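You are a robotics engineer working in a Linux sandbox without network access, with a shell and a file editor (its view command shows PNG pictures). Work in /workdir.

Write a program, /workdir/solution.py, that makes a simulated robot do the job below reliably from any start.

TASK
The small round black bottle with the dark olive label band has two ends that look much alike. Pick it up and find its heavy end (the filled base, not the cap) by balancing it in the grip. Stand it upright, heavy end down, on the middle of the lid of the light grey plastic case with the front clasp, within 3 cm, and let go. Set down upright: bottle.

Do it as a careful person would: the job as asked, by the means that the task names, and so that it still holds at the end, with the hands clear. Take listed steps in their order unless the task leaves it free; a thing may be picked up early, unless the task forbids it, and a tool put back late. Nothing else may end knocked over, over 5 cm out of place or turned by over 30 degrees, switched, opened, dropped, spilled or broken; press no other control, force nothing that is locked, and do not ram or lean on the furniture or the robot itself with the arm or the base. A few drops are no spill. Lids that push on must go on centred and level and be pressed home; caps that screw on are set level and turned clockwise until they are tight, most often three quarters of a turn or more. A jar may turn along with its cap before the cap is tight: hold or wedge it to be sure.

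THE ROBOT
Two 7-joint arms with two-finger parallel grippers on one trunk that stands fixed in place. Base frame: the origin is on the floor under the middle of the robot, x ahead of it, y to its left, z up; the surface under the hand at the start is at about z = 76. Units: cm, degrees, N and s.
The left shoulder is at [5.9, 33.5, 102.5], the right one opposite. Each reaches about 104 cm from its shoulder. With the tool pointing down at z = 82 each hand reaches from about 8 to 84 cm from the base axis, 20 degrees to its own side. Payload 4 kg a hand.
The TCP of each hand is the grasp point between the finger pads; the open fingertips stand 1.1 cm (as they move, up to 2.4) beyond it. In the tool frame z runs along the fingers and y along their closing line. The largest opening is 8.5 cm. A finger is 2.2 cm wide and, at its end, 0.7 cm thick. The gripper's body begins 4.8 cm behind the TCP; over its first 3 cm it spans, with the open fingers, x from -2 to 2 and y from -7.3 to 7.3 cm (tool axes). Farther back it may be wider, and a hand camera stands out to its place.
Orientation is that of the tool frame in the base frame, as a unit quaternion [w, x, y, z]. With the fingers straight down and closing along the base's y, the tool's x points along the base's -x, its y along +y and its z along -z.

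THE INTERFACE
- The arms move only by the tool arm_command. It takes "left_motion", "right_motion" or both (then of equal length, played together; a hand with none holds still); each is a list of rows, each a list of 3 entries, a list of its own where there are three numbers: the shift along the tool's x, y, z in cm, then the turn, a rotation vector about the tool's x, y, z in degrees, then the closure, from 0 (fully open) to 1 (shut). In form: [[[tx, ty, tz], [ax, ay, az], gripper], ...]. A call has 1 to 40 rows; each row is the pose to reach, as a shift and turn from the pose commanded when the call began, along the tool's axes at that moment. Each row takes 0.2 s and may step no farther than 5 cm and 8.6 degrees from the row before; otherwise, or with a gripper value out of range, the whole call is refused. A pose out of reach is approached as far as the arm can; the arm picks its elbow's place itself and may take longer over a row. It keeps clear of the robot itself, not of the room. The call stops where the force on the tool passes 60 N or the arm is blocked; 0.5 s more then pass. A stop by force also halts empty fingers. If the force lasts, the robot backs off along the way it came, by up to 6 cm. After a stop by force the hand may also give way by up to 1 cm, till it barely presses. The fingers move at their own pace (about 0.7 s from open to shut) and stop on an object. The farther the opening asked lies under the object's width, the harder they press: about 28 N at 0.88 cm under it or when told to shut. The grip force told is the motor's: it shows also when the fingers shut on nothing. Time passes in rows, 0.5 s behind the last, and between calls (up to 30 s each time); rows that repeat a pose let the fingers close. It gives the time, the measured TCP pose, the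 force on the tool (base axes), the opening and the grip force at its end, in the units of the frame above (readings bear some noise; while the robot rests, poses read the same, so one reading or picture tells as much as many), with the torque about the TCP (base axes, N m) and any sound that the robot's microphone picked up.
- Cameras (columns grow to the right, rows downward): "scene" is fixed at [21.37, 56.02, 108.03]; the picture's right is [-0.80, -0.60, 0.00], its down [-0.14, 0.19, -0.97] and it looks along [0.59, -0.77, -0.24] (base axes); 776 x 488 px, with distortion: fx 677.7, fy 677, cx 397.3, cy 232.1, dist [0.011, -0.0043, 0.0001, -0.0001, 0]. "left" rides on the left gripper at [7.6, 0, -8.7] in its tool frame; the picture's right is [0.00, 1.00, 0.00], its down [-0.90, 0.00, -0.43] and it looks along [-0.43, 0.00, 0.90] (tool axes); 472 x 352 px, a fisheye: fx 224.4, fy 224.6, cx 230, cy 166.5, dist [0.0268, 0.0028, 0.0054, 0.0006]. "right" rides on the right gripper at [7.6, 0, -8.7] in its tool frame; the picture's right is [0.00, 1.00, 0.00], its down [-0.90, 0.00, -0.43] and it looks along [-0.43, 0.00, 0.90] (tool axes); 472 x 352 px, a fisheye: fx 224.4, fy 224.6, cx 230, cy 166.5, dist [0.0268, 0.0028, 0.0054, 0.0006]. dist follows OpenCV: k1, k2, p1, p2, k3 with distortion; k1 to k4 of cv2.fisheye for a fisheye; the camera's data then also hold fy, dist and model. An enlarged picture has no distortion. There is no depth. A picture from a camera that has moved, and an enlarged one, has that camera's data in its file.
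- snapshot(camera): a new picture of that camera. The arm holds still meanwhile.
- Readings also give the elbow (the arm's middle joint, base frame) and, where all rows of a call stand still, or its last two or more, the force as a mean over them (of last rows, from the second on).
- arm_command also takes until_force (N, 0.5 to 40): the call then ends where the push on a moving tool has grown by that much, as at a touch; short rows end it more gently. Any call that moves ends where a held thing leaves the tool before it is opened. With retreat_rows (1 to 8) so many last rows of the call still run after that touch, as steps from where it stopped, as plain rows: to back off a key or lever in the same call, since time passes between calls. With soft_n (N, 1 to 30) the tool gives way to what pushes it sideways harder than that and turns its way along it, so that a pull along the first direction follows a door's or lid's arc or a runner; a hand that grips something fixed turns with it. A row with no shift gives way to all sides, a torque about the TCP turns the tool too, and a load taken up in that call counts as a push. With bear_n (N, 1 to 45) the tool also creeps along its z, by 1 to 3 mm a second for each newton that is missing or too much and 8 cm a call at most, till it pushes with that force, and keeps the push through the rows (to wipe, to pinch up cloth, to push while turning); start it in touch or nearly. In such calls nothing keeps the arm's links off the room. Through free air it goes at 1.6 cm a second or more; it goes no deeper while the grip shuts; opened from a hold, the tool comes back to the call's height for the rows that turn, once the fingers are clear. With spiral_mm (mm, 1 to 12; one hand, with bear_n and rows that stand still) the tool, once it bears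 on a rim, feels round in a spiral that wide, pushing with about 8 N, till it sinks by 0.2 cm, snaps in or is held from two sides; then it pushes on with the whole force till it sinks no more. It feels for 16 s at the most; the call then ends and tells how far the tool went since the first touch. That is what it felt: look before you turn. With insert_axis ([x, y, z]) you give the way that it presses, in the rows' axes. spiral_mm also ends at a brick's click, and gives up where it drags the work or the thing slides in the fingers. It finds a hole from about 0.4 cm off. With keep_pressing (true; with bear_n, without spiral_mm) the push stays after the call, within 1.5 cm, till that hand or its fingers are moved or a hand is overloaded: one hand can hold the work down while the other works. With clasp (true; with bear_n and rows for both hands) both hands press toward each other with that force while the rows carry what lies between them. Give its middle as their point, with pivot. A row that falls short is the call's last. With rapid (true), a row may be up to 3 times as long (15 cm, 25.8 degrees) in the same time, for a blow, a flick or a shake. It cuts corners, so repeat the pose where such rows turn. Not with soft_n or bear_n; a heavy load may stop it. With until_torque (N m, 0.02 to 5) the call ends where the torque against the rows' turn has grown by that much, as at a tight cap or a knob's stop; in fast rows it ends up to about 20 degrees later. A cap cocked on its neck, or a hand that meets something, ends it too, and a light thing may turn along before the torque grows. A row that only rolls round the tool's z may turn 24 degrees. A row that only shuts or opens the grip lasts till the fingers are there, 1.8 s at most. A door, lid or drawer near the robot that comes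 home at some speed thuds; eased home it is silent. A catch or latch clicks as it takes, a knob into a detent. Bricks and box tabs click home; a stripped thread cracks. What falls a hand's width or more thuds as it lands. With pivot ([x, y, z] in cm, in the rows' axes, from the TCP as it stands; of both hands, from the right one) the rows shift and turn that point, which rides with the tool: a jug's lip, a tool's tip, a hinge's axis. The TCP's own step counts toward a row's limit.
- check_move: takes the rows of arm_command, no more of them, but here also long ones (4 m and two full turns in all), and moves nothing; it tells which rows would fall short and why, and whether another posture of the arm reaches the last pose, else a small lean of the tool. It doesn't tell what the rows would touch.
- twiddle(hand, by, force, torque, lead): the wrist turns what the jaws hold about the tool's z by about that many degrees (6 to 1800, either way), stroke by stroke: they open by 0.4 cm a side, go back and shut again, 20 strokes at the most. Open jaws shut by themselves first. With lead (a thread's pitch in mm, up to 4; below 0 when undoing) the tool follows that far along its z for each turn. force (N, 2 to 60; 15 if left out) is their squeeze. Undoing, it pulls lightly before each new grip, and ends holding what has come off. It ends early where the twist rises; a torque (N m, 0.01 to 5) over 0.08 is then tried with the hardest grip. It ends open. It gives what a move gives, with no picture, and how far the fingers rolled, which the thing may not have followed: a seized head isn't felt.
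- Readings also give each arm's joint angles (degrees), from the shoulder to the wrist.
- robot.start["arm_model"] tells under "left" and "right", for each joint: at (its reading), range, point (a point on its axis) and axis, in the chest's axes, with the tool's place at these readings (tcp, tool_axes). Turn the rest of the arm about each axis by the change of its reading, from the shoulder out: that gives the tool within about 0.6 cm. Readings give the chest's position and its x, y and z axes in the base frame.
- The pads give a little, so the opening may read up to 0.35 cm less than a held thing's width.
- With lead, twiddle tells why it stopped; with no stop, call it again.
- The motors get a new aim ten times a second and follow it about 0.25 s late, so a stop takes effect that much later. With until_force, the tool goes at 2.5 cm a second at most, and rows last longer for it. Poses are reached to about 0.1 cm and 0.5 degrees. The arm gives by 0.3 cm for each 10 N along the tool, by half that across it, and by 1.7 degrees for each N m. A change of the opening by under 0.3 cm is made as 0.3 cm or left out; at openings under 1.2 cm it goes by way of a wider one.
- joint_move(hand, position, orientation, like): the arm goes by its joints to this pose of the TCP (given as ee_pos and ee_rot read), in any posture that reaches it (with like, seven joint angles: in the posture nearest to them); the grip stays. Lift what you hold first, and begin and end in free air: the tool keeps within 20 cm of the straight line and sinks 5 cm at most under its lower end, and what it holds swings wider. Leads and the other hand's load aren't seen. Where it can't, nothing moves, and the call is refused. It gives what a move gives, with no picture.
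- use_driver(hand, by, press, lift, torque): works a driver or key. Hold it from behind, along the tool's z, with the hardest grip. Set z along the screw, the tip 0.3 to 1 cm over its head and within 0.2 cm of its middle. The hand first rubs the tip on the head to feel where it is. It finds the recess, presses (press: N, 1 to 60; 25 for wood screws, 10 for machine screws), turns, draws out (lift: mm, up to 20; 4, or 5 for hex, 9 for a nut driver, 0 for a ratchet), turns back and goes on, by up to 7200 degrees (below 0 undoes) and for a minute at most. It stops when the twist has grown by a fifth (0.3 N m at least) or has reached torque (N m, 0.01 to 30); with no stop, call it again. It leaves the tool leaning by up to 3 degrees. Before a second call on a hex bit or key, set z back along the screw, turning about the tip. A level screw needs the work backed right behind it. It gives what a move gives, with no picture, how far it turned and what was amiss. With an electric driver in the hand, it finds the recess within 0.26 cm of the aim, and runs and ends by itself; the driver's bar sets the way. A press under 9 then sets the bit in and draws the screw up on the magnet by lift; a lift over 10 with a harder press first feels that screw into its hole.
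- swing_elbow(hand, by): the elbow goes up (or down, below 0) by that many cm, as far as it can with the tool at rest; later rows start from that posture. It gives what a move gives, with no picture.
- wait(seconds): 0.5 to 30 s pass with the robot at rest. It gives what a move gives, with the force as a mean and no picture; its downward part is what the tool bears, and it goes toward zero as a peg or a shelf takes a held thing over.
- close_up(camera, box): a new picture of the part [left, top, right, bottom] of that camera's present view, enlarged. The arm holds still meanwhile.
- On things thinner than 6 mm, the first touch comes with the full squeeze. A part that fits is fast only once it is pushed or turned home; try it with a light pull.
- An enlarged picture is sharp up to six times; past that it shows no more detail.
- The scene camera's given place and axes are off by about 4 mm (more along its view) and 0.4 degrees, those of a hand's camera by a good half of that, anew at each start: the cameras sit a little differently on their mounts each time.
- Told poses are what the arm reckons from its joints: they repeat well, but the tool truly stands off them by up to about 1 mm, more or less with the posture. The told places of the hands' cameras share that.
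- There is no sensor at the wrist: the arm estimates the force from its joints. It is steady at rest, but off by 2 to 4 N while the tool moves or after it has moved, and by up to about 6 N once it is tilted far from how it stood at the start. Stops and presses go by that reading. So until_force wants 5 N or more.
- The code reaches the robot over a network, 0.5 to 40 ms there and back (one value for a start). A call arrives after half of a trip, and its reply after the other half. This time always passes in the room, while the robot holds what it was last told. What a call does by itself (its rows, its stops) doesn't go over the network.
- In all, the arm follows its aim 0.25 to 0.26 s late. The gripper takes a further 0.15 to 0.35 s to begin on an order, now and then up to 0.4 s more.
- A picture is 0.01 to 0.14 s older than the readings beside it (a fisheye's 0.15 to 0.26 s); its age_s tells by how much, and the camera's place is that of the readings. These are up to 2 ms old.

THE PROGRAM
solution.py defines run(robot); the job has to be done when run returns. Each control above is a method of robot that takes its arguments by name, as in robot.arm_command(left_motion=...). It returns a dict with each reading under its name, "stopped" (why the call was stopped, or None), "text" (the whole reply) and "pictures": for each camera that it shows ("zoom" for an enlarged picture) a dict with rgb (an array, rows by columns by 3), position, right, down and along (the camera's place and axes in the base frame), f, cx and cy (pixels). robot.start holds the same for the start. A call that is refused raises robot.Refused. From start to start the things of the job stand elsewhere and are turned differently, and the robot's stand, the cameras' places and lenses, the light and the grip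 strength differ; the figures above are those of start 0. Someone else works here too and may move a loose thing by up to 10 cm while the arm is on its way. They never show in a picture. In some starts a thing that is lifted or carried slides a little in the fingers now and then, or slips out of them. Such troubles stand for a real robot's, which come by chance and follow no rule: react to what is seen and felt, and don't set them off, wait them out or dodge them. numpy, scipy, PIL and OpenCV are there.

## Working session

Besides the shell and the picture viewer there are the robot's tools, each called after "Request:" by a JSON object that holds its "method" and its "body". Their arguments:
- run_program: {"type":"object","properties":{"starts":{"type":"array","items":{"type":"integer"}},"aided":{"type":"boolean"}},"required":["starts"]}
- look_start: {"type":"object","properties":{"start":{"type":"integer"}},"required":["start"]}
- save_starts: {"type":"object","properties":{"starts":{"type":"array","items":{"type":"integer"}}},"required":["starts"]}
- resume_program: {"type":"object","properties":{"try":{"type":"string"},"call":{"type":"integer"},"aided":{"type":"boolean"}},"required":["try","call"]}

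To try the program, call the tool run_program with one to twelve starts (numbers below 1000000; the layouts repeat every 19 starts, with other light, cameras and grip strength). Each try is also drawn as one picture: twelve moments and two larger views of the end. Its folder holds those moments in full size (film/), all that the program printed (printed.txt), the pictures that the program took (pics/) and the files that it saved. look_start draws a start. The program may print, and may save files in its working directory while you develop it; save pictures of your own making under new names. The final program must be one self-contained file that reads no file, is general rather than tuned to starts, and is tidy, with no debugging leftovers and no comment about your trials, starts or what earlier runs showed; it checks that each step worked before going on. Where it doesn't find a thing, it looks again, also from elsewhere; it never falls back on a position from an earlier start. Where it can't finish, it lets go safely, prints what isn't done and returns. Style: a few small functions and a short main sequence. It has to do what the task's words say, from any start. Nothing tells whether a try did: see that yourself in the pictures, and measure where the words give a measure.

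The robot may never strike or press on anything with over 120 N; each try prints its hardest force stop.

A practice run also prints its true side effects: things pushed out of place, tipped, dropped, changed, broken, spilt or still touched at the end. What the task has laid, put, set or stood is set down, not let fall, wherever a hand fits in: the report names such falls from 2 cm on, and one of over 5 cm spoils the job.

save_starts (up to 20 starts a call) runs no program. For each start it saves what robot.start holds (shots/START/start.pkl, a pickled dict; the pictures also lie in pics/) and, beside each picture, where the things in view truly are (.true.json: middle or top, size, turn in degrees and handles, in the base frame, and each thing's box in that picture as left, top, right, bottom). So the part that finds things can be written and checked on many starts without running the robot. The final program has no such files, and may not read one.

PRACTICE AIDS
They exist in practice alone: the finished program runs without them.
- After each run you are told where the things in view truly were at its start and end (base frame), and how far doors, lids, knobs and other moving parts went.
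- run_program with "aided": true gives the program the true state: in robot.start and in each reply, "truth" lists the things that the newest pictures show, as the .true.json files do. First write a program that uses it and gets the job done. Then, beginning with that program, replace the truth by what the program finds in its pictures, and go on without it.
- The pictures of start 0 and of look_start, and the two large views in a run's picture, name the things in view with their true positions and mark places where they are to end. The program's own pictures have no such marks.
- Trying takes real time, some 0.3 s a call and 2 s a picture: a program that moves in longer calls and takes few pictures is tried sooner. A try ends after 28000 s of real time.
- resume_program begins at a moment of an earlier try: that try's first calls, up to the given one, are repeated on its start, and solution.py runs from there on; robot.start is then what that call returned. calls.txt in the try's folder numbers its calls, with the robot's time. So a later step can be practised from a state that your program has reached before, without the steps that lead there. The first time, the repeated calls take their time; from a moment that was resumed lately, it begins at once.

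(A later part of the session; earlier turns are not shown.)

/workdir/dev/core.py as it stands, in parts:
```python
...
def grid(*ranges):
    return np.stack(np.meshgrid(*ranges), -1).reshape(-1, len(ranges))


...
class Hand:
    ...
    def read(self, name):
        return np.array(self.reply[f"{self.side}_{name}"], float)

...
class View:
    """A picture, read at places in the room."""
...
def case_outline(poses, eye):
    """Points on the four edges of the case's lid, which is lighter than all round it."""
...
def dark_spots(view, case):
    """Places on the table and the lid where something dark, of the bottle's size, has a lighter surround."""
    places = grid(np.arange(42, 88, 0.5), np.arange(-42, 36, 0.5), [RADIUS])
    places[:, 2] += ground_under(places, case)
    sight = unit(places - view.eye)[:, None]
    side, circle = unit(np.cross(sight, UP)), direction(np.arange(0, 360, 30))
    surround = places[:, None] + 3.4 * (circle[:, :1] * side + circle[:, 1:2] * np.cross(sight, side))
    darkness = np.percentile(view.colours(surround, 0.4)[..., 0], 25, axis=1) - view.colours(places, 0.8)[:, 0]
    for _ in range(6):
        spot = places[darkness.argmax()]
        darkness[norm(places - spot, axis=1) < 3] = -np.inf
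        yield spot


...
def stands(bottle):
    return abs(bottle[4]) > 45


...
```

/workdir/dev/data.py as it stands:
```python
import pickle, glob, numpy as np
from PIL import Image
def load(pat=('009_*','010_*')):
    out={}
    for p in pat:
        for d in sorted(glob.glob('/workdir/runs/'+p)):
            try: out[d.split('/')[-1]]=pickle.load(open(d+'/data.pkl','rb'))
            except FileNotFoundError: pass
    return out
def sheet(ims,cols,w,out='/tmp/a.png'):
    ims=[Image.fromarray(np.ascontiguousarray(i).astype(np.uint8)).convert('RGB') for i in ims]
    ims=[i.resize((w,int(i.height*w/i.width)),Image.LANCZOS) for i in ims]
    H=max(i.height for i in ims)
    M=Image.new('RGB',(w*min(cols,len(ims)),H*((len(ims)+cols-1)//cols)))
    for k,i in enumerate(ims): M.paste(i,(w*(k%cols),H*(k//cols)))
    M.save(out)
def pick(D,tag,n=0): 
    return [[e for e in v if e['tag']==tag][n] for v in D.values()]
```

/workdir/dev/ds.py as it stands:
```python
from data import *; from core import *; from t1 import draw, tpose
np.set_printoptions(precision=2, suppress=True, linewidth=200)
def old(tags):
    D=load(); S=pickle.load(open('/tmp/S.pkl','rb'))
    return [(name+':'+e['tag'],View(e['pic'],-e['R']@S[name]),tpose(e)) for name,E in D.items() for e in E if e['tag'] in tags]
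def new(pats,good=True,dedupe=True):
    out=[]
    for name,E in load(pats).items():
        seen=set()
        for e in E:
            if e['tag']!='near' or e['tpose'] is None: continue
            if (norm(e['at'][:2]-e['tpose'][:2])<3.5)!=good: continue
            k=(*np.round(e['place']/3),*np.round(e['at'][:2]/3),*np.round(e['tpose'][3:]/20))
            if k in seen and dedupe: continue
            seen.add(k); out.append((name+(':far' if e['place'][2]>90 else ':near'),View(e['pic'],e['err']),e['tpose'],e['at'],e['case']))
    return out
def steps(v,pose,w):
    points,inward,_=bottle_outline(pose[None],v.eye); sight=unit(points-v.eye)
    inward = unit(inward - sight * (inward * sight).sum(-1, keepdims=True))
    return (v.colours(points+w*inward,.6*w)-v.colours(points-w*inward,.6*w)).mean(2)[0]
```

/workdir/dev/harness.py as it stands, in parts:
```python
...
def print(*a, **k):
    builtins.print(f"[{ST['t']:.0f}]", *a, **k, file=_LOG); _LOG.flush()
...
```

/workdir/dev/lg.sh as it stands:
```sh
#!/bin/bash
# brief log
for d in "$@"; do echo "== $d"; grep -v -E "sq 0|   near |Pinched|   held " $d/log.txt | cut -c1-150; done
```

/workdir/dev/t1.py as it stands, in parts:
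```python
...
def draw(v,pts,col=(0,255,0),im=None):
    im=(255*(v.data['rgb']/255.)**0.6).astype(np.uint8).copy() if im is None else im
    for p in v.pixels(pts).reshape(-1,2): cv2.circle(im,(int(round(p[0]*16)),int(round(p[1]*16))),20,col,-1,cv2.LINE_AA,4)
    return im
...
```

Request:
{"method": "run_program", "body": {"starts": [36,37,40,41], "aided": true}}

```text
start 36: the program ran to its end; ended at 22 s after 21 calls; force stops 0; side effects: none; picture: runs/019_start36/film.png
truly, at the start (base frame, cm): flux bottle middle [73.1, -6.6, 77.6], turned -93.0 degrees; socket set case middle [73.7, 15.5, 78.0], turned -85.0 degrees; flux bottle cap middle [71.5, -6.5, 77.7], turned -93.0 degrees; desk display middle [82.0, -7.0, 81.0], turned -91.0 degrees
truly, at the end (base frame, cm): flux bottle middle [73.1, -6.6, 77.6], turned -93.0 degrees; socket set case middle [73.7, 15.5, 78.0], turned -85.0 degrees; flux bottle cap middle [71.5, -6.5, 77.7], turned -93.0 degrees; desk display middle [82.0, -7.0, 81.0], turned -91.0 degrees

start 37: the program ran to its end; ended at 21 s after 21 calls; force stops 0; side effects: none; picture: runs/019_start37/film.png
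truly, at the start (base frame, cm): flux bottle middle [73.1, -11.6, 77.6], turned -93.0 degrees; socket set case middle [75.6, 11.3, 78.0], turned 19.0 degrees; flux bottle cap middle [71.5, -11.5, 77.7], turned -93.0 degrees; desk display middle [82.0, -12.0, 81.0], turned -91.0 degrees; extension cord middle [92.0, -20.3, 76.4]
truly, at the end (base frame, cm): flux bottle middle [73.1, -11.6, 77.6], turned -93.0 degrees; socket set case middle [75.6, 11.3, 78.0], turned 19.0 degrees; flux bottle cap middle [71.5, -11.5, 77.7], turned -93.0 degrees; desk display middle [82.0, -12.0, 81.0], turned -91.0 degrees

start 40: the program ran to its end; ended at 21 s after 19 calls; force stops 0; side effects: none; picture: runs/019_start40/film.png
truly, at the start (base frame, cm): flux bottle middle [68.1, -16.6, 77.6], turned -93.0 degrees; socket set case middle [70.2, 6.2, 78.0], turned -69.0 degrees; flux bottle cap middle [66.5, -16.5, 77.7], turned -93.0 degrees; desk display middle [77.0, -17.0, 81.0], turned -91.0 degrees
truly, at the end (base frame, cm): flux bottle middle [68.1, -16.6, 77.6], turned -93.0 degrees; socket set case middle [70.2, 6.2, 78.0], turned -69.0 degrees; flux bottle cap middle [66.5, -16.5, 77.7], turned -93.0 degrees; desk display middle [77.0, -17.0, 81.0], turned -91.0 degrees; black patch cable middle [83.3, 44.1, 76.3]

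start 41: the program ran to its end; ended at 22 s after 23 calls; force stops 0; side effects: none; picture: runs/019_start41/film.png
truly, at the start (base frame, cm): flux bottle middle [63.1, -6.6, 77.6], turned -93.0 degrees; socket set case middle [67.4, 14.6, 78.0], turned -63.0 degrees; flux bottle cap middle [61.5, -6.5, 77.7], turned -93.0 degrees; desk display middle [72.0, -7.0, 81.0], turned -91.0 degrees; extension cord middle [82.0, -15.3, 76.4]; extension cord socket middle [89.2, -24.3, 77.2], turned 20.0 degrees; string light bundle middle [84.6, -41.2, 78.2], turned -78.0 degrees; extension cord middle [86.0, -1.6, 76.6]
truly, at the end (base frame, cm): flux bottle middle [63.1, -6.6, 77.6], turned -93.0 degrees; socket set case middle [67.4, 14.6, 78.0], turned -63.0 degrees; flux bottle cap middle [61.5, -6.5, 77.7], turned -93.0 degrees; desk display middle [72.0, -7.0, 81.0], turned -91.0 degrees; extension cord middle [82.0, -15.3, 76.4]; extension cord middle [86.0, -1.6, 76.6]; black patch cable middle [78.3, 54.1, 76.3]; loyalty card middle [82.4, 31.4, 76.0], turned -101.0 degrees; screw bag middle [84.5, 13.9, 76.5], its own corners [[79.8, 12.5, 76.5], [85.9, 9.2, 76.4], [89.0, 15.1, 76.5], [83.1, 18.3, 76.6]], 100% lying open
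```

```bash
cd /workdir/runs; cat 019_start36/log.txt | cut -c1-200; for s in 37 40 41; do head -5 019_start$s/log.txt | cut -c1-200; done
```

```text
[18]    calib [ 0.06  0.25 -0.26] 0.511748940608921
[20]    case [74.1  15.74 80.   95.5 ] err [0.4  0.24] 0.6
[20]    far [ 50.5 -14.5] -> [ 48.03 -17.06  77.67 287.99   0.  ] err [-24.87 -10.48   0.03  69.02] [0.15 0.12 0.11]
[20]    far [51.   7.5] -> [53.29  8.57 77.67 23.55  0.  ] err [-19.61  15.15   0.03  26.57] [0.13 0.1  0.1 ]
[20]    far [71.  -6.5] -> [72.92 -6.59 77.67 -3.96  0.  ] err [ 0.02 -0.01  0.03  1.38] [0.34 0.14 0.14]
[20]    drift [0.01 0.02 0.04] [0.06 0.08 0.15]
[20] Traceback (most recent call last):
  File "solution.py", line 624, in run
    scenario(robot); _run(robot)
                     ~~~~^^^^^^^
  File "solution.py", line 521, in run
    heading = choose_heading(bottle, case, heavy, failures)
  File "solution.py", line 595, in choose_heading
    o = _ch(bottle, case, heavy, failures); print("HEADING", round(o), "bottle", bottle, "heavy", heavy); return o
  File "solution.py", line 336, in choose_heading
    return min(ahead(bottle) + turns, key=cost)
  File "solution.py", line 328, in cost
    parts = [(0, 4), (0, -4), (-3, 4), (-3, -4)] + stands(bottle) * [(-8, 0), (-12, 2), (-12, -2)]
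                                                   ~~~~~~~~~~~~~~~^~~~~~~~~~~~~~~~~~~~~~~~~~~~~~~~
TypeError: can't multiply sequence by non-int of type 'numpy.bool'

[17]    calib [ 0.07 -0.07 -0.25] 0.48328642917796366
[19]    case [75.85 11.42 80.   19.15] err [0.25 0.12] 0.61
[19]    far [ 50.5 -14.5] -> [ 52.15 -15.74  77.67 337.1    0.  ] err [-20.75  -4.16   0.03  19.93] [0.13 0.11 0.08]
[19]    far [51.  7.] -> [52.15  7.67 77.67 19.56  0.  ] err [-20.75  19.25   0.03  22.58] [0.12 0.11 0.09]
[19]    far [ 71. -11.] -> [ 72.78 -11.56  77.67  -4.32   0.  ] err [-0.12  0.02  0.03  1.66] [0.36 0.13 0.15]
[17]    calib [ 0.27 -0.13 -0.24] 0.7337146534119856
[19]    case [ 70.35   6.14  80.   110.79] err [ 0.15 -0.06] 0.71
[19]    far [ 50.5 -15. ] -> [ 51.41 -16.2   77.67 308.21   0.  ] err [-16.49   0.38   0.03  48.79] [0.13 0.11 0.11]
[19]    far [ 66.5 -16. ] -> [ 67.74 -16.7   77.67  -5.6    0.  ] err [-0.16 -0.12  0.03  2.79] [0.38 0.12 0.14]
[19]    drift [0.   0.02 0.02] [-0.21  0.23 -0.09]
[18]    calib [ 0.22  0.07 -0.09] 0.750001750686698
[20]    case [ 67.86  14.87  80.   117.07] err [0.46 0.27] 0.69
[20]    far [ 50.  -14.5] -> [ 51.41 -16.08  77.67 307.79   0.  ] err [-11.49  -9.49   0.03  49.21] [0.14 0.1  0.09]
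[20]    far [ 45.5 -17. ] -> [ 48.   -19.66  78.2   -1.68  90.  ] err [-14.89 -13.08   0.56  91.  ] [0.11 0.12 0.11]
[20]    far [ 42. -26.] -> [ 39.34 -25.54  77.67 108.42   0.  ] err [-23.56 -18.96   0.03 111.42] [0.17 0.1  0.12]
```

```bash
cd /workdir/dev; python3 - <<'E'
s=open('core.py').read()
def rep(a,b):
    global s
    assert s.count(a)==1,(s.count(a),a)
    s=s.replace(a,b)
rep("stands(bottle) * [(-8, 0), (-12, 2), (-12, -2)]","([(-8, 0), (-12, 2), (-12, -2)] if stands(bottle) else [])")
rep("places = grid(np.arange(42, 88, 0.5),","places = grid(np.arange(view.eye[0] + 6, 88, 0.5),")
rep('"""Places on the table and the lid where something dark, of the bottle\'s size, has a lighter surround."""','"""Places beyond the fingers where something dark, of the bottle\'s size, has a lighter surround."""')
open('core.py','w').write(s)
E
cat core.py harness.py > ../solution.py
```

```text
(no output)
```

Request:
{"method": "run_program", "body": {"starts": [36,37,40,41], "aided": true}}

```text
start 36: the program ran to its end; ended at 273 s after 315 calls; force stops 0; side effects: none; picture: runs/020_start36/film.png
truly, at the start (base frame, cm): flux bottle middle [73.1, -6.6, 77.6], turned -93.0 degrees; socket set case middle [73.7, 15.5, 78.0], turned -85.0 degrees; flux bottle cap middle [71.5, -6.5, 77.7], turned -93.0 degrees; desk display middle [82.0, -7.0, 81.0], turned -91.0 degrees
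truly, at the end (base frame, cm): flux bottle middle [73.6, 15.0, 82.0], turned 103.0 degrees; socket set case middle [73.7, 15.5, 78.0], turned -85.0 degrees; flux bottle cap middle [73.6, 15.0, 83.6], turned 103.0 degrees; desk display middle [82.0, -7.0, 81.0], turned -91.0 degrees; screw bag middle [94.5, 13.9, 76.5], its own corners [[89.8, 12.5, 76.5], [95.9, 9.2, 76.4], [99.0, 15.1, 76.5], [93.1, 18.3, 76.6]], 100% lying open; mounting screw middle [94.3, 14.7, 76.3], turned 6.0 degrees; mounting screw middle [94.7, 13.7, 76.3], turned 13.0 degrees; mounting screw middle [95.2, 12.8, 76.2], turned 18.0 degrees; extension cord middle [96.0, -1.7, 76.6]
truly, parts that move: near clamp screw turns from 720 (shut) to 0 (open) degrees: 0 at the start, 0 to 0 on the way, 0 at the end; wire stripper handle turns from 0 (shut) to 18 (open) degrees: 0 at the start, 0 to 0 on the way, 0 at the end; clamp strap slides from 2 (shut) to 0 (open) mm: 0.1 at the start, 0.1 to 0.1 on the way, 0.1 at the end; first plate screw turns from 1080 (shut) to 0 (open) degrees: 1080 at the start, 1080 to 1080 on the way, 1080 at the end; white dimmer knob turns from 0 (shut) to 300 (open) degrees: 0 at the start, 0 to 0 on the way, 0 at the end

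start 37: the program ran to its end; ended at 206 s after 250 calls; force stops 0; side effects: none; picture: runs/020_start37/film.png
truly, at the start (base frame, cm): flux bottle middle [73.1, -11.6, 77.6], turned -93.0 degrees; socket set case middle [75.6, 11.3, 78.0], turned 19.0 degrees; flux bottle cap middle [71.5, -11.5, 77.7], turned -93.0 degrees; desk display middle [82.0, -12.0, 81.0], turned -91.0 degrees; extension cord middle [92.0, -20.3, 76.4]
truly, at the end (base frame, cm): flux bottle middle [75.7, 10.8, 82.0], turned 127.0 degrees; socket set case middle [75.6, 11.3, 78.0], turned 19.0 degrees; flux bottle cap middle [75.7, 10.8, 83.6], turned 127.0 degrees; desk display middle [82.0, -12.0, 81.0], turned -91.0 degrees
truly, parts that move: near clamp screw turns from 720 (shut) to 0 (open) degrees: 0 at the start, 0 to 0 on the way, 0 at the end; wire stripper handle turns from 0 (shut) to 18 (open) degrees: 0 at the start, 0 to 0 on the way, 0 at the end; clamp strap slides from 2 (shut) to 0 (open) mm: 0.1 at the start, 0.1 to 0.1 on the way, 0.1 at the end; white dimmer knob turns from 0 (shut) to 300 (open) degrees: 0 at the start, 0 to 0 on the way, 0 at the end; first plate screw turns from 1080 (shut) to 0 (open) degrees: 1080 at the start, 1080 to 1080 on the way, 1080 at the end; far clamp screw turns from 720 (shut) to 0 (open) degrees: 0 at the start, 0 to 0 on the way, 0 at the end

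start 40: the program ran to its end; ended at 214 s after 256 calls; force stops 0; side effects: none; picture: runs/020_start40/film.png
truly, at the start (base frame, cm): flux bottle middle [68.1, -16.6, 77.6], turned -93.0 degrees; socket set case middle [70.2, 6.2, 78.0], turned -69.0 degrees; flux bottle cap middle [66.5, -16.5, 77.7], turned -93.0 degrees; desk display middle [77.0, -17.0, 81.0], turned -91.0 degrees
truly, at the end (base frame, cm): flux bottle middle [70.2, 6.1, 82.0], turned 125.0 degrees; socket set case middle [70.2, 6.2, 78.0], turned -69.0 degrees; flux bottle cap middle [70.2, 6.1, 83.6], turned 125.0 degrees; desk display middle [77.0, -17.0, 81.0], turned -91.0 degrees; black patch cable middle [83.3, 44.1, 76.3]
truly, parts that move: near clamp screw turns from 720 (shut) to 0 (open) degrees: 0 at the start, 0 to 0 on the way, 0 at the end; wire stripper handle turns from 0 (shut) to 18 (open) degrees: 0 at the start, 0 to 0 on the way, 0 at the end; clamp strap slides from 2 (shut) to 0 (open) mm: 0.1 at the start, 0.1 to 0.1 on the way, 0.1 at the end; white dimmer knob turns from 0 (shut) to 300 (open) degrees: 0 at the start, 0 to 0 on the way, 0 at the end; far clamp screw turns from 720 (shut) to 0 (open) degrees: 0 at the start, 0 to 0 on the way, 0 at the end

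start 41: the program ran to its end; ended at 304 s after 371 calls; force stops 0; side effects: none; picture: runs/020_start41/film.png
truly, at the start (base frame, cm): flux bottle middle [63.1, -6.6, 77.6], turned -93.0 degrees; socket set case middle [67.4, 14.6, 78.0], turned -63.0 degrees; flux bottle cap middle [61.5, -6.5, 77.7], turned -93.0 degrees; desk display middle [72.0, -7.0, 81.0], turned -91.0 degrees; extension cord middle [82.0, -15.3, 76.4]; extension cord socket middle [89.2, -24.3, 77.2], turned 20.0 degrees; string light bundle middle [84.6, -41.2, 78.2], turned -78.0 degrees; extension cord middle [86.0, -1.6, 76.6]
truly, at the end (base frame, cm): flux bottle middle [67.3, 13.5, 82.0], turned 132.0 degrees; socket set case middle [67.4, 14.6, 78.0], turned -63.0 degrees; flux bottle cap middle [67.3, 13.5, 83.6], turned 132.0 degrees; desk display middle [72.0, -7.0, 81.0], turned -91.0 degrees; extension cord middle [82.0, -15.3, 76.4]; extension cord middle [86.0, -1.6, 76.6]; black patch cable middle [78.3, 54.1, 76.3]; loyalty card middle [82.4, 31.4, 76.0], turned -101.0 degrees; screw bag middle [84.5, 13.9, 76.5], its own corners [[79.8, 12.5, 76.5], [85.9, 9.2, 76.4], [89.0, 15.1, 76.5], [83.1, 18.3, 76.6]], 100% lying open; mounting screw middle [84.7, 13.7, 76.3], turned 13.0 degrees; mounting screw middle [84.3, 14.7, 76.3], turned 6.0 degrees; mounting screw middle [85.2, 12.8, 76.2], turned 18.0 degrees
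truly, parts that move: wire stripper handle turns from 0 (shut) to 18 (open) degrees: 0 at the start, 0 to 0 on the way, 0 at the end; first plate screw turns from 1080 (shut) to 0 (open) degrees: 1080 at the start, 1080 to 1080 on the way, 1080 at the end; spinner wheel turns from 0 (shut) to 360 (open) degrees: -0 at the start, -0 to -0 on the way, -0 at the end; clamp strap slides from 2 (shut) to 0 (open) mm: 0.1 at the start, 0.1 to 0.1 on the way, 0.1 at the end; near clamp screw turns from 720 (shut) to 0 (open) degrees: 0 at the start, 0 to 0 on the way, 0 at the end; second plate screw turns from 1080 (shut) to 0 (open) degrees: 1080 at the start, 1080 to 1080 on the way, 1080 at the end; white dimmer knob turns from 0 (shut) to 300 (open) degrees: 0 at the start, 0 to 0 on the way, 0 at the end
```

```bash
cd /workdir/runs; bash ../dev/lg.sh 020_start36 020_start41; bash ../dev/lg.sh 020_start37 020_start40 | grep -v LIFT
```

```text
== 020_start36
[18]    calib [ 0.04  0.21 -0.25] 0.5068547098419518
[20]    case [74.08 15.77 80.   95.54] err [0.38 0.27] 0.59
[20]    far [71.08 -6.5 ] -> [72.86 -6.55 77.67 -4.02  0.  ] err [-0.04  0.03  0.03  1.43] [0.34 0.14 0.14]
[20]    drift [0.   0.06 0.02] [0.08 0.08 0.41]
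[20] HEADING -4 bottle [72.86 -6.55 77.67 -4.02  0.  ] heavy 0
[20] >> balance
[41]    LIFT lever -1.17 swing -10.5 slide 0.2 true -10 dz 0.90
[71]    LIFT lever 1.26 swing 3.0 slide 0.1 true 6 dz 1.06
[113]    LIFT lever -0.87 swing -13.5 slide 0.2 true -12 dz 0.93
[135]    LIFT lever 1.30 swing 6.0 slide 0.1 true 6 dz 1.06
[146]    LIFT lever -0.87 swing -16.5 slide 0.1 true -12 dz 1.03
[169]    LIFT lever 1.30 swing -1.5 slide 0.2 true 0 dz 1.25
[181]    LIFT lever -0.85 swing -12.0 slide 0.2 true -10 dz 0.95
[188]    case [74.09 15.71 80.   95.91] err [0.39 0.21] 0.6
[188]    far [71.07 -6.  ] -> [72.81 -6.18 77.67 -4.82  0.  ] err [-0.04  0.01 -0.03  0.82] [0.38 0.16 0.14]
[188]    drift [-0.04  0.01 -0.04] [ 0.04  0.08 -0.11]
[188] HEADING -5 bottle [72.81 -6.18 77.67 -4.82  0.  ] heavy 1
[188] >> stand_on_lid
[209]    stopped: ): the held thing left the tool; the commanded  [68.02, -7.79, 81.95]
[209] Starting over: a move ended early (stopped in row 4 (right hand): the held thing left the tool; the commanded pose is now the measured one).
[209] >> set_down
[217]    case [73.98 15.98 80.   95.65] err [0.28 0.48] 0.55
[217]    far [ 69.08 -11.  ] -> [ 70.52 -10.    77.67  52.18   0.  ] err [ 0.02  0.07 -0.03  1.82] [0.36 0.09 0.1 ]
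[217]    drift [-0.06 -0.04 -0.04] [0.05 0.01 0.08]
[217] HEADING 52 bottle [ 70.52 -10.    77.67  52.18   0.  ] heavy 1
[217] >> stand_on_lid
[240]    case [74.   15.19 80.   94.76] err [ 0.3  -0.31] 0.7
[240]    inhand [ 69.47  -7.09  80.88  26.01 -90.27] err [ 0.46  0.22 -0.02] 0.71
[240]    seat [-0.41  0.03  1.88]
[243]    case [73.99 15.2  80.   95.38] err [ 0.29 -0.3 ] 0.49
[243]    inhand [ 73.13  11.27  83.13  26.01 -89.17] err [ 0.34  0.18 -0.03] 0.57
[243]    seat [-0.39  0.06  1.82]
[245] >> set_down
[248]    stopped: d): the force on the tool changed by as much as [72.55, 14.48, 83.27]
[250]    stopped: ): the force on the tool changed by as much as  [72.54, 14.47, 83.27]
[262]    case [ 73.02  15.56  80.   146.68] err [-0.68  0.06] 0.2
[268]    case [74.02 15.54 80.   95.11] err [0.32 0.04] 0.64
[268]    far [72.73 15.  ] -> [ 73.74  15.01  82.2    3.62 -90.  ] err [0.14 0.01 0.   0.  ] [0.21 0.23 0.26]
[268]    far [75.73 16.  ] -> [ 73.72  15.    82.2  -14.   -90.  ] err [0.12 0.   0.   0.  ] [0.21 0.2  0.26]
[268]    far [78.73 16.5 ] -> [76.87 16.51 77.67 31.4   0.  ] err [ 3.27  1.51 -4.53 90.  ] [0.15 0.09 0.14]
[268]    far [83.23 -1.5 ] -> [82.44  0.23 77.67 75.43  0.  ] err [  8.84 -14.77  -4.53  90.  ] [0.17 0.14 0.14]
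[268]    far [68.23 13.  ] -> [70.26 15.57 78.2   9.63 90.  ] err [ -3.34   0.57  -4.   180.  ] [0.09 0.09 0.09]
[268]    far [80.23 -1.  ] -> [82.45  0.21 77.67 76.04  0.  ] err [  8.85 -14.79  -4.53  90.  ] [0.17 0.12 0.13]
[268]    drift [ 0.09  0.04 -0.05] [ 0.    0.33 -0.  ]
[268] Done: the bottle stands on its heavy end in the middle of the lid.
== 020_start41
[18]    calib [ 0.22  0.04 -0.11] 0.7485809904810498
[20]    case [ 67.86  14.89  80.   116.53] err [0.46 0.29] 0.69
[20]    far [61.25 -5.5 ] -> [62.98 -6.5  77.67 -2.96  0.  ] err [0.08 0.08 0.03 1.  ] [0.42 0.14 0.15]
[20]    drift [-0.01 -0.02 -0.01] [ 0.   -0.03 -0.  ]
[20] HEADING -3 bottle [62.98 -6.5  77.67 -2.96  0.  ] heavy 0
[20] >> balance
[40]    LIFT lever -1.15 swing -1.5 slide 0.0 true -1 dz 1.09
[70]    LIFT lever 1.40 swing -3.0 slide 0.2 true 0 dz 1.25
[86]    LIFT lever -1.72 swing -22.5 slide 0.0 true -17 dz 0.63
[117]    LIFT lever 1.47 swing -1.5 slide 0.2 true 0 dz 1.25
[128]    LIFT lever -1.86 swing -1.5 slide 0.0 true 0 dz 1.20
[140]    LIFT lever 1.63 swing 0.0 slide 0.2 true 0 dz 1.20
[151]    LIFT lever -1.64 swing -21.0 slide 0.1 true -17 dz 0.63
[157]    stopped: ): the held thing left the tool; the commanded  [63.96, -6.48, 79.66]
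[172]    LIFT lever 1.80 swing -1.5 slide 0.3 true 0 dz 1.15
[184]    LIFT lever -1.80 swing -19.5 slide 0.0 true -17 dz 0.57
[195]    LIFT lever 1.60 swing 0.0 slide 0.0 true 0 dz 1.15
[207]    LIFT lever -1.81 swing -1.5 slide 0.0 true -1 dz 1.14
[219]    LIFT lever 1.78 swing -3.0 slide 0.3 true 0 dz 1.20
[226]    case [ 67.84  14.8   80.   116.15] err [0.44 0.2 ] 0.7
[226]    far [61.14 -6.  ] -> [63.17 -6.24 77.67 -2.94  0.  ] err [0.07 0.04 0.03 1.  ] [0.41 0.13 0.15]
[226]    drift [-0.16  0.01 -0.14] [-0.15 -0.03  0.06]
[226] HEADING -3 bottle [63.17 -6.24 77.67 -2.94  0.  ] heavy 0
[226] >> balance
[251]    LIFT lever -1.80 swing -19.5 slide 0.0 true -16 dz 0.54
[258]    case [ 67.86  14.8   80.   116.5 ] err [0.46 0.2 ] 0.7
[258]    far [61.14 -6.  ] -> [63.2  -6.17 77.67 -2.02  0.  ] err [0.   0.05 0.03 1.  ] [0.42 0.14 0.14]
[258]    drift [-0.14  0.02 -0.1 ] [-0.06 -0.18 -0.15]
[258] HEADING -2 bottle [63.2  -6.17 77.67 -2.02  0.  ] heavy 1
[258] >> stand_on_lid
[280]    case [ 67.68  13.63  80.   116.65] err [ 0.28 -0.97] 0.69
[280]    inhand [ 59.29  -7.35  80.87  27.94 -88.53] err [0.3  0.16 0.07] 0.72
[280]    seat [-0.15  0.1   1.65]
[284]    case [ 67.87  13.75  80.   120.6 ] err [ 0.47 -0.85] 0.5
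[284]    inhand [ 66.38   9.97  83.1   27.94 -86.72] err [0.59 0.33 0.1 ] 0.57
[284]    seat [-0.29  0.07  1.78]
[285] >> set_down
[288]    stopped: d): the force on the tool changed by as much as [66.56, 12.96, 83.32]
[290]    stopped: ): the force on the tool changed by as much as  [66.5, 13.09, 83.3]
[303]    case [ 67.88  14.97  80.   116.21] err [0.48 0.37] 0.57
[303]    far [66.58 13.5 ] -> [ 67.57  13.76  82.2    7.31 -90.  ] err [0.27 0.26 0.   0.  ] [0.2  0.23 0.37]
[303]    drift [-0.13 -0.04 -0.08] [ 0.11 -0.54  0.04]
[303] Done: the bottle stands on its heavy end in the middle of the lid.
== 020_start37
[17]    calib [ 0.09 -0.05 -0.24] 0.48161949424485806
[19]    case [75.89 11.41 80.   18.7 ] err [0.29 0.11] 0.61
[19]    far [ 71.1 -11. ] -> [ 72.84 -11.58  77.67  -4.8    0.  ] err [-0.06  0.01  0.03  2.06] [0.36 0.13 0.15]
[19]    drift [0.   0.02 0.04] [-0.04 -0.03  0.11]
[19] HEADING -5 bottle [ 72.84 -11.58  77.67  -4.8    0.  ] heavy 0
[19] >> balance
[163]    case [75.8  11.37 80.   18.9 ] err [0.2  0.07] 0.62
[163]    far [ 71.13 -11.  ] -> [ 72.77 -11.59  77.67  -5.13   0.  ] err [-0.23  0.01  0.03  1.51] [0.35 0.12 0.15]
[163]    drift [-0.03 -0.05  0.05] [0.11 0.23 0.04]
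[163] HEADING -5 bottle [ 72.77 -11.59  77.67  -5.13   0.  ] heavy 1
[163] >> stand_on_lid
[184]    case [76.15 10.78 80.   18.63] err [ 0.55 -0.52] 0.56
[184]    inhand [ 69.36 -11.99  80.96  22.7  -89.1 ] err [0.37 0.02 0.06] 0.64
[184]    seat [-0.4  -0.05  1.77]
[188]    case [76.13 10.78 80.   18.63] err [ 0.53 -0.52] 0.47
[188]    inhand [ 74.93   6.97  83.19  22.7  -88.19] err [ 0.44 -0.03  0.09] 0.52
[188]    seat [-0.42  0.01  1.66]
[189] >> set_down
[192]    stopped: d): the force on the tool changed by as much as [74.81, 10.25, 83.25]
[194]    stopped: ): the force on the tool changed by as much as  [74.78, 10.27, 83.24]
[205]    case [75.84 11.09 80.   17.07] err [ 0.24 -0.21] 0.5
[205]    far [75.14 10.5 ] -> [ 75.54  10.56  82.2   11.65 -90.  ] err [-0.16 -0.24  0.    0.  ] [0.21 0.22 0.39]
[205]    drift [ 0.02  0.   -0.06] [ 0.28 -0.03 -0.38]
[205] Done: the bottle stands on its heavy end in the middle of the lid.
== 020_start40
[17]    calib [ 0.27 -0.13 -0.24] 0.7337146534119856
[19]    case [ 70.35   6.15  80.   110.76] err [ 0.15 -0.05] 0.71
[19]    far [ 66.27 -15.5 ] -> [ 67.73 -16.69  77.67  -4.9    0.  ] err [-0.17 -0.11  0.03  2.15] [0.39 0.12 0.14]
[19]    drift [0.   0.02 0.02] [-0.21  0.23 -0.09]
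[19] HEADING -5 bottle [ 67.73 -16.69  77.67  -4.9    0.  ] heavy 0
[19] >> balance
[164]    case [ 70.36   6.18  80.   110.65] err [ 0.16 -0.02] 0.7
[164]    far [ 66.3 -16. ] -> [ 67.78 -16.95  77.67  -5.62   0.  ] err [-0.17 -0.16 -0.03  1.62] [0.4  0.12 0.14]
[164]    drift [ 0.04 -0.01 -0.03] [-0.11  0.23 -0.04]
[164] HEADING -6 bottle [ 67.78 -16.95  77.67  -5.62   0.  ] heavy 1
[164] >> stand_on_lid
[186]    case [ 70.38   6.03  80.   111.22] err [ 0.18 -0.17] 0.68
[186]    inhand [ 64.47 -16.82  80.58  21.61 -90.52] err [ 0.37  0.08 -0.12] 0.69
[186]    seat [-0.31 -0.05  2.21]
[190]    case [ 70.45   6.09  80.   114.17] err [ 0.25 -0.11] 0.38
[190]    inhand [ 69.27   2.1   83.14  21.61 -90.05] err [ 0.28  0.01 -0.06] 0.57
[190]    seat [-0.25 -0.06  2.11]
[191] >> set_down
[194]    stopped: d): the force on the tool changed by as much as [68.89, 5.56, 83.45]
[196]    stopped: ): the force on the tool changed by as much as  [68.93, 5.54, 83.45]
[209]    case [ 70.53   6.33  80.   109.37] err [0.33 0.13] 0.54
[209]    far [69.22  6.  ] -> [ 70.2    6.01  82.2    1.2  -90.  ] err [ 0.   -0.09  0.    0.  ] [0.21 0.21 0.33]
[209]    far [75.22  8.5 ] -> [73.89  7.43 77.67 17.38  0.  ] err [ 3.69  1.33 -4.53 90.  ] [0.17 0.12 0.17]
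[209]    far [72.22  7.  ] -> [ 70.22   6.02  82.2    9.21 -90.  ] err [ 0.02 -0.08  0.    0.  ] [0.14 0.21 0.32]
[209]    far [65.72  0.5 ] -> [ 67.95   0.92  77.67 336.98   0.  ] err [-2.25 -5.18 -4.53 90.  ] [0.1  0.09 0.06]
[209]    far [78.22  9.  ] -> [77.77  8.24 77.67 -6.31  0.  ] err [ 7.57  2.14 -4.53 90.  ] [0.13 0.11 0.08]
[209]    far [64.72  3.5 ] -> [ 66.84   4.96  78.2   16.01 -90.  ] err [-3.36 -1.14 -4.    0.  ] [0.09 0.09 0.1 ]
[209]    drift [-0.04  0.09 -0.01] [ 0.03  0.23 -0.36]
[209] Done: the bottle stands on its heavy end in the middle of the lid.
```

View /workdir/runs/020_start41/film.png

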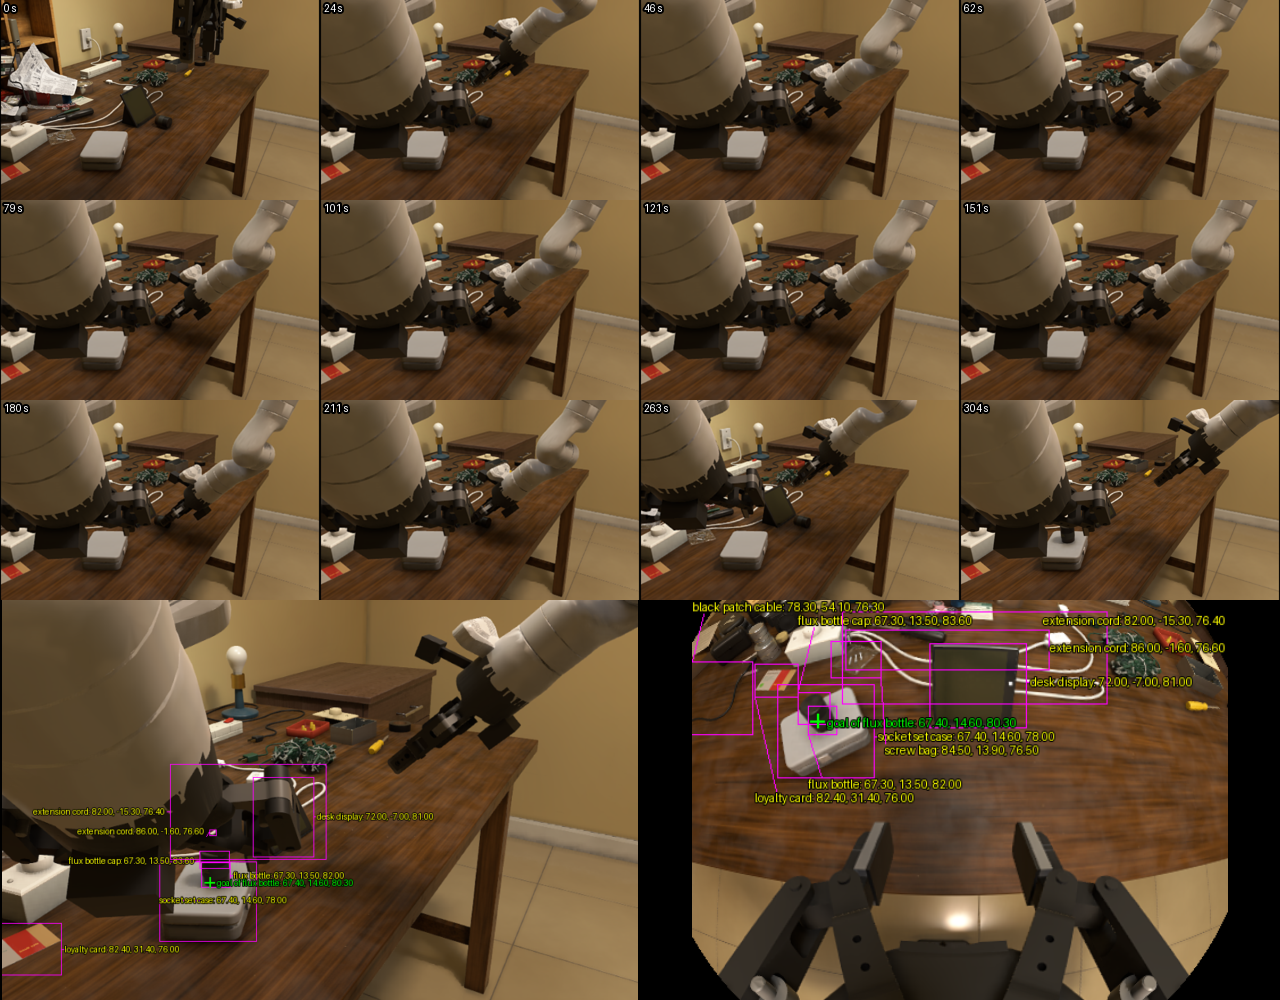

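```bash
cd /workdir/runs; for s in 41 36 37 40; do echo == $s; grep -E "sq 0|LIFT|stopped" 020_start$s/log.txt | awk '/sq 0/{printf "%s:%s ",$3,$4; next}{print substr($0,1,70)}'; done
```

```text
== 41
0.620:2.93 [40]    LIFT lever -1.15 swing -1.5 slide 0.0 true -1 dz 1.09
0.620:0.03 0.625:1.97 0.625:0.20 0.630:3.00 0.630:3.07 [70]    LIFT lever 1.40 swing -3.0 slide 0.2 true 0 dz 1.25
0.620:3.00 0.620:3.73 [86]    LIFT lever -1.72 swing -22.5 slide 0.0 true -17 dz 0.63
0.630:1.00 0.635:20.20 0.630:1.77 0.630:3.07 0.630:3.40 [117]    LIFT lever 1.47 swing -1.5 slide 0.2 true 0 dz 1.25
0.620:3.20 [128]    LIFT lever -1.86 swing -1.5 slide 0.0 true 0 dz 1.20
0.630:3.87 [140]    LIFT lever 1.63 swing 0.0 slide 0.2 true 0 dz 1.20
0.620:3.03 [151]    LIFT lever -1.64 swing -21.0 slide 0.1 true -17 dz 0.63
[157]    stopped: ): the held thing left the tool; the commanded  [63.
0.630:6.90 0.625:0.40 0.630:3.03 [172]    LIFT lever 1.80 swing -1.5 slide 0.3 true 0 dz 1.15
0.620:3.40 [184]    LIFT lever -1.80 swing -19.5 slide 0.0 true -17 dz 0.57
0.630:3.90 [195]    LIFT lever 1.60 swing 0.0 slide 0.0 true 0 dz 1.15
0.620:3.53 [207]    LIFT lever -1.81 swing -1.5 slide 0.0 true -1 dz 1.14
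0.630:3.47 [219]    LIFT lever 1.78 swing -3.0 slide 0.3 true 0 dz 1.20
0.620:3.17 0.620:3.60 [251]    LIFT lever -1.80 swing -19.5 slide 0.0 true -16 dz 0.54
[288]    stopped: d): the force on the tool changed by as much as [66.
[290]    stopped: ): the force on the tool changed by as much as  [66.
== 36
0.620:2.73 [41]    LIFT lever -1.17 swing -10.5 slide 0.2 true -10 dz 0.90
0.620:0.00 0.625:2.00 0.625:0.43 0.630:3.17 0.630:3.57 [71]    LIFT lever 1.26 swing 3.0 slide 0.1 true 6 dz 1.06
0.620:1.87 0.620:0.83 0.625:2.93 0.625:3.90 0.625:16.87 0.620:1.93 0.620:2.27 [113]    LIFT lever -0.87 swing -13.5 slide 0.2 true -12 dz 0.93
0.630:1.93 0.630:3.37 0.630:3.63 [135]    LIFT lever 1.30 swing 6.0 slide 0.1 true 6 dz 1.06
0.620:2.33 [146]    LIFT lever -0.87 swing -16.5 slide 0.1 true -12 dz 1.03
0.630:1.90 0.630:3.60 0.630:3.37 [169]    LIFT lever 1.30 swing -1.5 slide 0.2 true 0 dz 1.25
0.620:1.90 [181]    LIFT lever -0.85 swing -12.0 slide 0.2 true -10 dz 0.95
[209]    stopped: ): the held thing left the tool; the commanded  [68.
[209] Starting over: a move ended early (stopped in row 4 (right hand)
[248]    stopped: d): the force on the tool changed by as much as [72.
[250]    stopped: ): the force on the tool changed by as much as  [72.
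== 37
0.620:2.17 0.620:0.13 0.625:2.43 [48]    LIFT lever -0.96 swing -1.5 slide 0.1 true 0 dz 1.15
0.620:0.00 0.625:1.60 0.625:0.40 0.630:3.00 0.630:2.87 [77]    LIFT lever 1.41 swing 0.0 slide 0.1 true 1 dz 1.26
0.625:1.70 [87]    LIFT lever -1.02 swing -10.5 slide 0.3 true -10 dz 0.85
0.630:1.33 0.630:2.87 0.630:3.00 [108]    LIFT lever 1.56 swing -3.0 slide 0.3 true 0 dz 1.15
0.625:2.43 0.625:17.37 0.620:2.03 0.620:2.37 [134]    LIFT lever -1.19 swing -9.0 slide 0.2 true -7 dz 0.98
0.630:1.70 0.630:3.03 0.630:2.83 [156]    LIFT lever 1.67 swing 0.0 slide 0.2 true 0 dz 1.15
[192]    stopped: d): the force on the tool changed by as much as [74.
[194]    stopped: ): the force on the tool changed by as much as  [74.
== 40
0.620:2.83 [40]    LIFT lever -1.23 swing -10.5 slide 0.3 true -8 dz 0.92
0.620:0.03 0.625:2.03 0.625:0.70 0.630:2.87 0.630:3.87 0.630:4.40 [74]    LIFT lever 1.54 swing 0.0 slide 0.2 true 0 dz 1.15
0.620:2.27 0.620:0.67 0.625:2.80 [95]    LIFT lever -0.91 swing -15.0 slide 0.0 true -9 dz 1.01
0.630:2.23 0.630:3.57 0.630:4.33 0.630:4.07 [122]    LIFT lever 1.64 swing 1.5 slide 0.2 true 4 dz 1.09
0.625:2.20 0.625:3.77 0.625:4.47 0.625:18.23 0.620:2.13 0.620:2.70 [157]    LIFT lever -0.81 swing -16.5 slide 0.0 true -10 dz 1.00
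[194]    stopped: d): the force on the tool changed by as much as [68.
[196]    stopped: ): the force on the tool changed by as much as  [68.
```

```bash
cd /workdir/dev; cat > /tmp/v.py <<'E'
import sys; sys.path.insert(0,'/workdir/dev')
from data import *; from core import *; from t1 import draw
D=load(['020_*']); ims=[]; ims2=[]; ims3=[]
for n,E in D.items():
    L=[e for e in E if e['tag']=='near' and e['tpose'] is not None and abs(e['tpose'][4])>45]
    e=L[0]; v=View(e['pic'],e['err']); ims.append((255*(v.data['rgb']/255.)**0.6))
    e=[e for e in E if e['tag']=='inhand'][-1]; ims2.append((255*(e['pic']['rgb']/255.)**0.6))
    e=[e for e in E if e['tag']=='case' and e['span']<15][-1]; v=View(e['pic'],0); ims3.append(draw(v,case_outline(e['out'][0][None],v.eye)[0])[:236,118:354])
sheet(ims+ims2+ims3,4,330)
E
python3 /tmp/v.py
```

```text
(no output)
```

View /tmp/a.png

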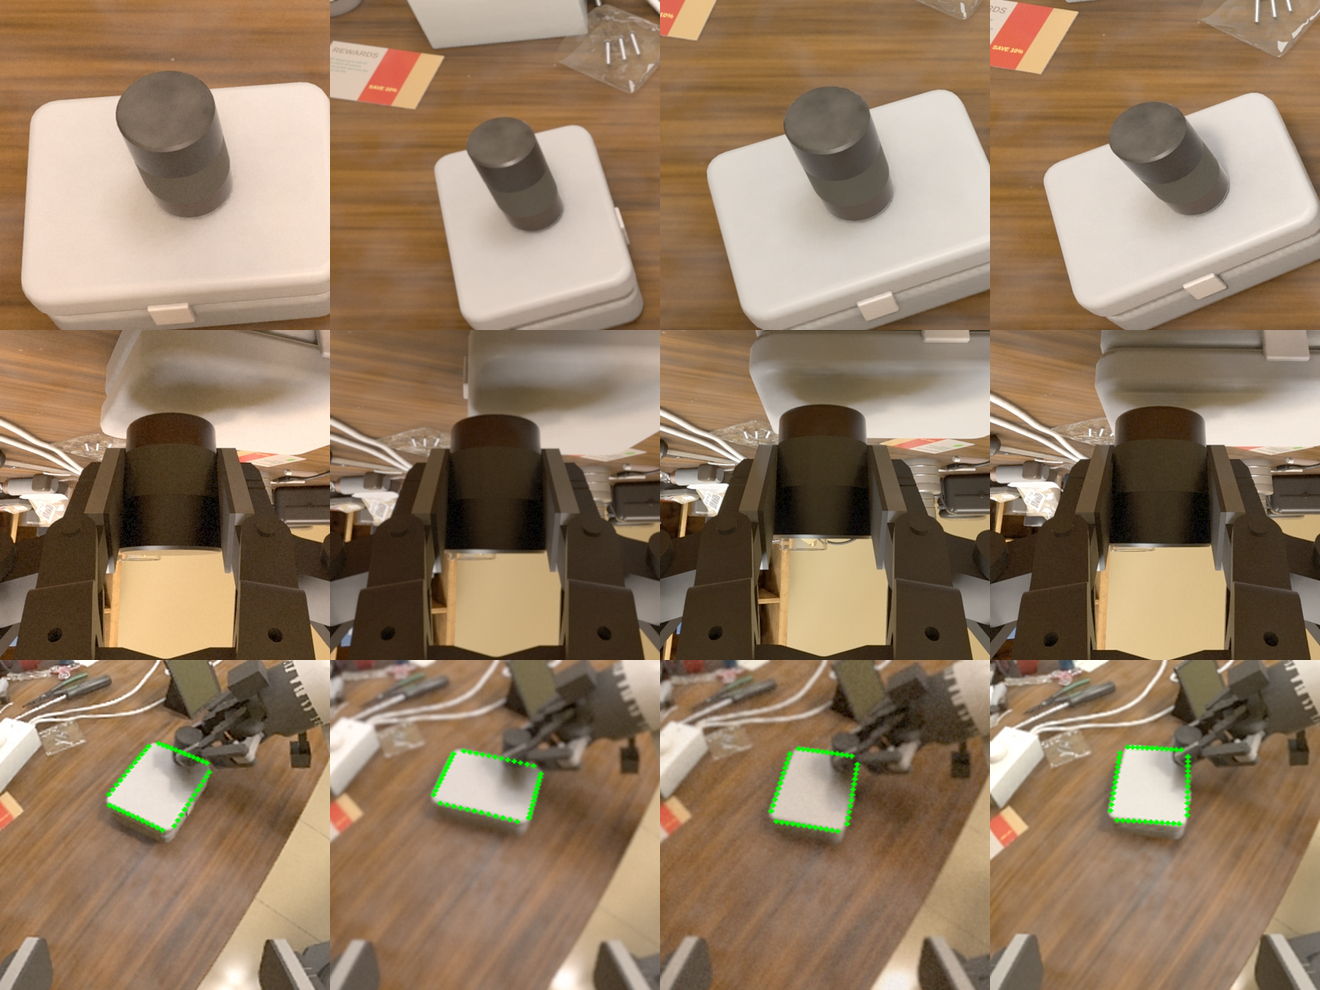

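```bash
cd /workdir/dev; cat > t16.py <<'E'
from ds import *
def sets(pats):
    S={}
    for name,E in load(pats).items():
        seen=set()
        for e in E:
            if e['tag'] not in('near','inhand') or e['tpose'] is None: continue
            t=e['tpose']
            if e['tag']=='near' and norm(e['at'][:2]-t[:2])>3.5: continue
            kind='inhand' if e['tag']=='inhand' else ('far' if len(e['postures'])>1 else ('high' if e['place'][2]>88 else 'hover' if e['place'][2]>81 else 'pinch'))+('S' if abs(t[4])>45 else '')+('L' if t[2]>81 else '')
            k=(kind,*np.round(e['place']/3),*np.round(t[:2]/3))
            if k in seen: continue
            seen.add(k); S.setdefault(kind,[]).append((name,View(e['pic'],e['err']),t,e))
    return S
if __name__=='__main__':
  S=sets(['020_*'])
  for kind,L in S.items():
    print(kind)
    for name,v,t,e in L[:5]:
        p=e['out'][0]; s=steps(v,p,0.1)
        print('  ',name[-7:],round(e['out'][1],2),'cap>label',s[1],'base>label',s[2],'others',norm(s[[0,3,4,5]],axis=1))
E
python3 t16.py
```

```text
far
   start36 0.34 cap>label [0.17 0.2  0.2 ] base>label [-0.01  0.19  0.37] others [0.69 0.34 0.41 0.42]
   start36 0.36 cap>label [0.25 0.29 0.28] base>label [0.05 0.27 0.49] others [0.83 0.4  0.38 0.28]
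   start37 0.36 cap>label [0.19 0.23 0.23] base>label [-0.    0.19  0.37] others [0.64 0.35 0.28 0.36]
   start40 0.39 cap>label [0.22 0.26 0.26] base>label [0.01 0.21 0.39] others [0.65 0.4  0.68 0.35]
   start41 0.42 cap>label [0.24 0.28 0.26] base>label [0.03 0.23 0.43] others [0.43 0.38 0.5  0.79]
high
   start36 0.56 cap>label [0.27 0.3  0.28] base>label [0.03 0.2  0.35] others [0.17 1.12 0.81 1.18]
   start36 0.58 cap>label [0.19 0.22 0.21] base>label [0.01 0.17 0.32] others [0.68 0.88 0.8  1.15]
   start37 0.57 cap>label [0.27 0.3  0.28] base>label [0.03 0.21 0.37] others [0.15 1.12 0.82 1.22]
   start40 0.56 cap>label [0.26 0.29 0.27] base>label [0.03 0.2  0.35] others [0.12 1.15 0.83 1.22]
   start41 0.56 cap>label [0.27 0.31 0.3 ] base>label [0.04 0.21 0.37] others [0.1  1.19 0.87 1.26]
hover
   start36 0.57 cap>label [0.22 0.26 0.24] base>label [0.01 0.18 0.34] others [0.28 1.04 0.84 1.34]
   start36 0.45 cap>label [0.19 0.23 0.21] base>label [0.01 0.19 0.36] others [0.47 0.56 0.31 0.79]
   start37 0.58 cap>label [0.24 0.28 0.27] base>label [0.   0.17 0.32] others [0.2  1.08 0.91 1.29]
   start40 0.54 cap>label [0.23 0.27 0.25] base>label [0.   0.16 0.31] others [0.33 1.07 0.83 1.31]
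   start41 0.57 cap>label [0.24 0.28 0.27] base>label [0.01 0.17 0.33] others [0.43 1.14 0.9  1.28]
pinch
   start36 0.61 cap>label [0.49 0.5  0.45] base>label [0.01 0.2  0.38] others [1.13 0.62 0.88 0.75]
   start37 0.59 cap>label [0.49 0.5  0.44] base>label [0.03 0.22 0.4 ] others [1.1  0.69 0.88 0.58]
   start37 0.51 cap>label [0.33 0.39 0.41] base>label [0.28 0.46 0.57] others [0.48 1.5  0.17 0.28]
   start40 0.64 cap>label [0.48 0.49 0.44] base>label [0.02 0.21 0.38] others [1.18 0.67 0.95 0.75]
   start40 0.53 cap>label [0.31 0.38 0.4 ] base>label [0.29 0.48 0.6 ] others [0.46 1.54 0.21 0.22]
inhand
   start36 0.71 cap>label [0.34 0.29 0.15] base>label [-0.01  0.17  0.25] others [2.79 1.91 0.86 1.18]
   start36 0.57 cap>label [0.33 0.27 0.12] base>label [-0.04  0.1   0.05] others [2.53 1.61 1.02 1.09]
   start37 0.64 cap>label [0.27 0.22 0.1 ] base>label [-0.03  0.14  0.17] others [2.35 2.3  0.83 1.05]
   start37 0.52 cap>label [0.26 0.2  0.11] base>label [-0.05  0.06 -0.01] others [2.46 1.99 0.78 1.08]
   start40 0.69 cap>label [0.28 0.25 0.12] base>label [0.01 0.19 0.26] others [2.22 2.35 0.86 1.18]
farSL
   start36 0.26 cap>label [ 0.06  0.05 -0.02] base>label [-0.12 -0.08 -0.12] others [0.44 0.85 1.27 1.36]
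   start37 0.39 cap>label [0.25 0.27 0.21] base>label [-0.02  0.04  0.02] others [0.48 0.95 1.49 1.72]
   start40 0.33 cap>label [0.12 0.12 0.04] base>label [-0.08 -0.03 -0.05] others [0.43 0.91 1.36 1.47]
   start41 0.37 cap>label [0.17 0.18 0.12] base>label [-0.08 -0.02 -0.05] others [0.55 1.06 1.1  1.54]
```

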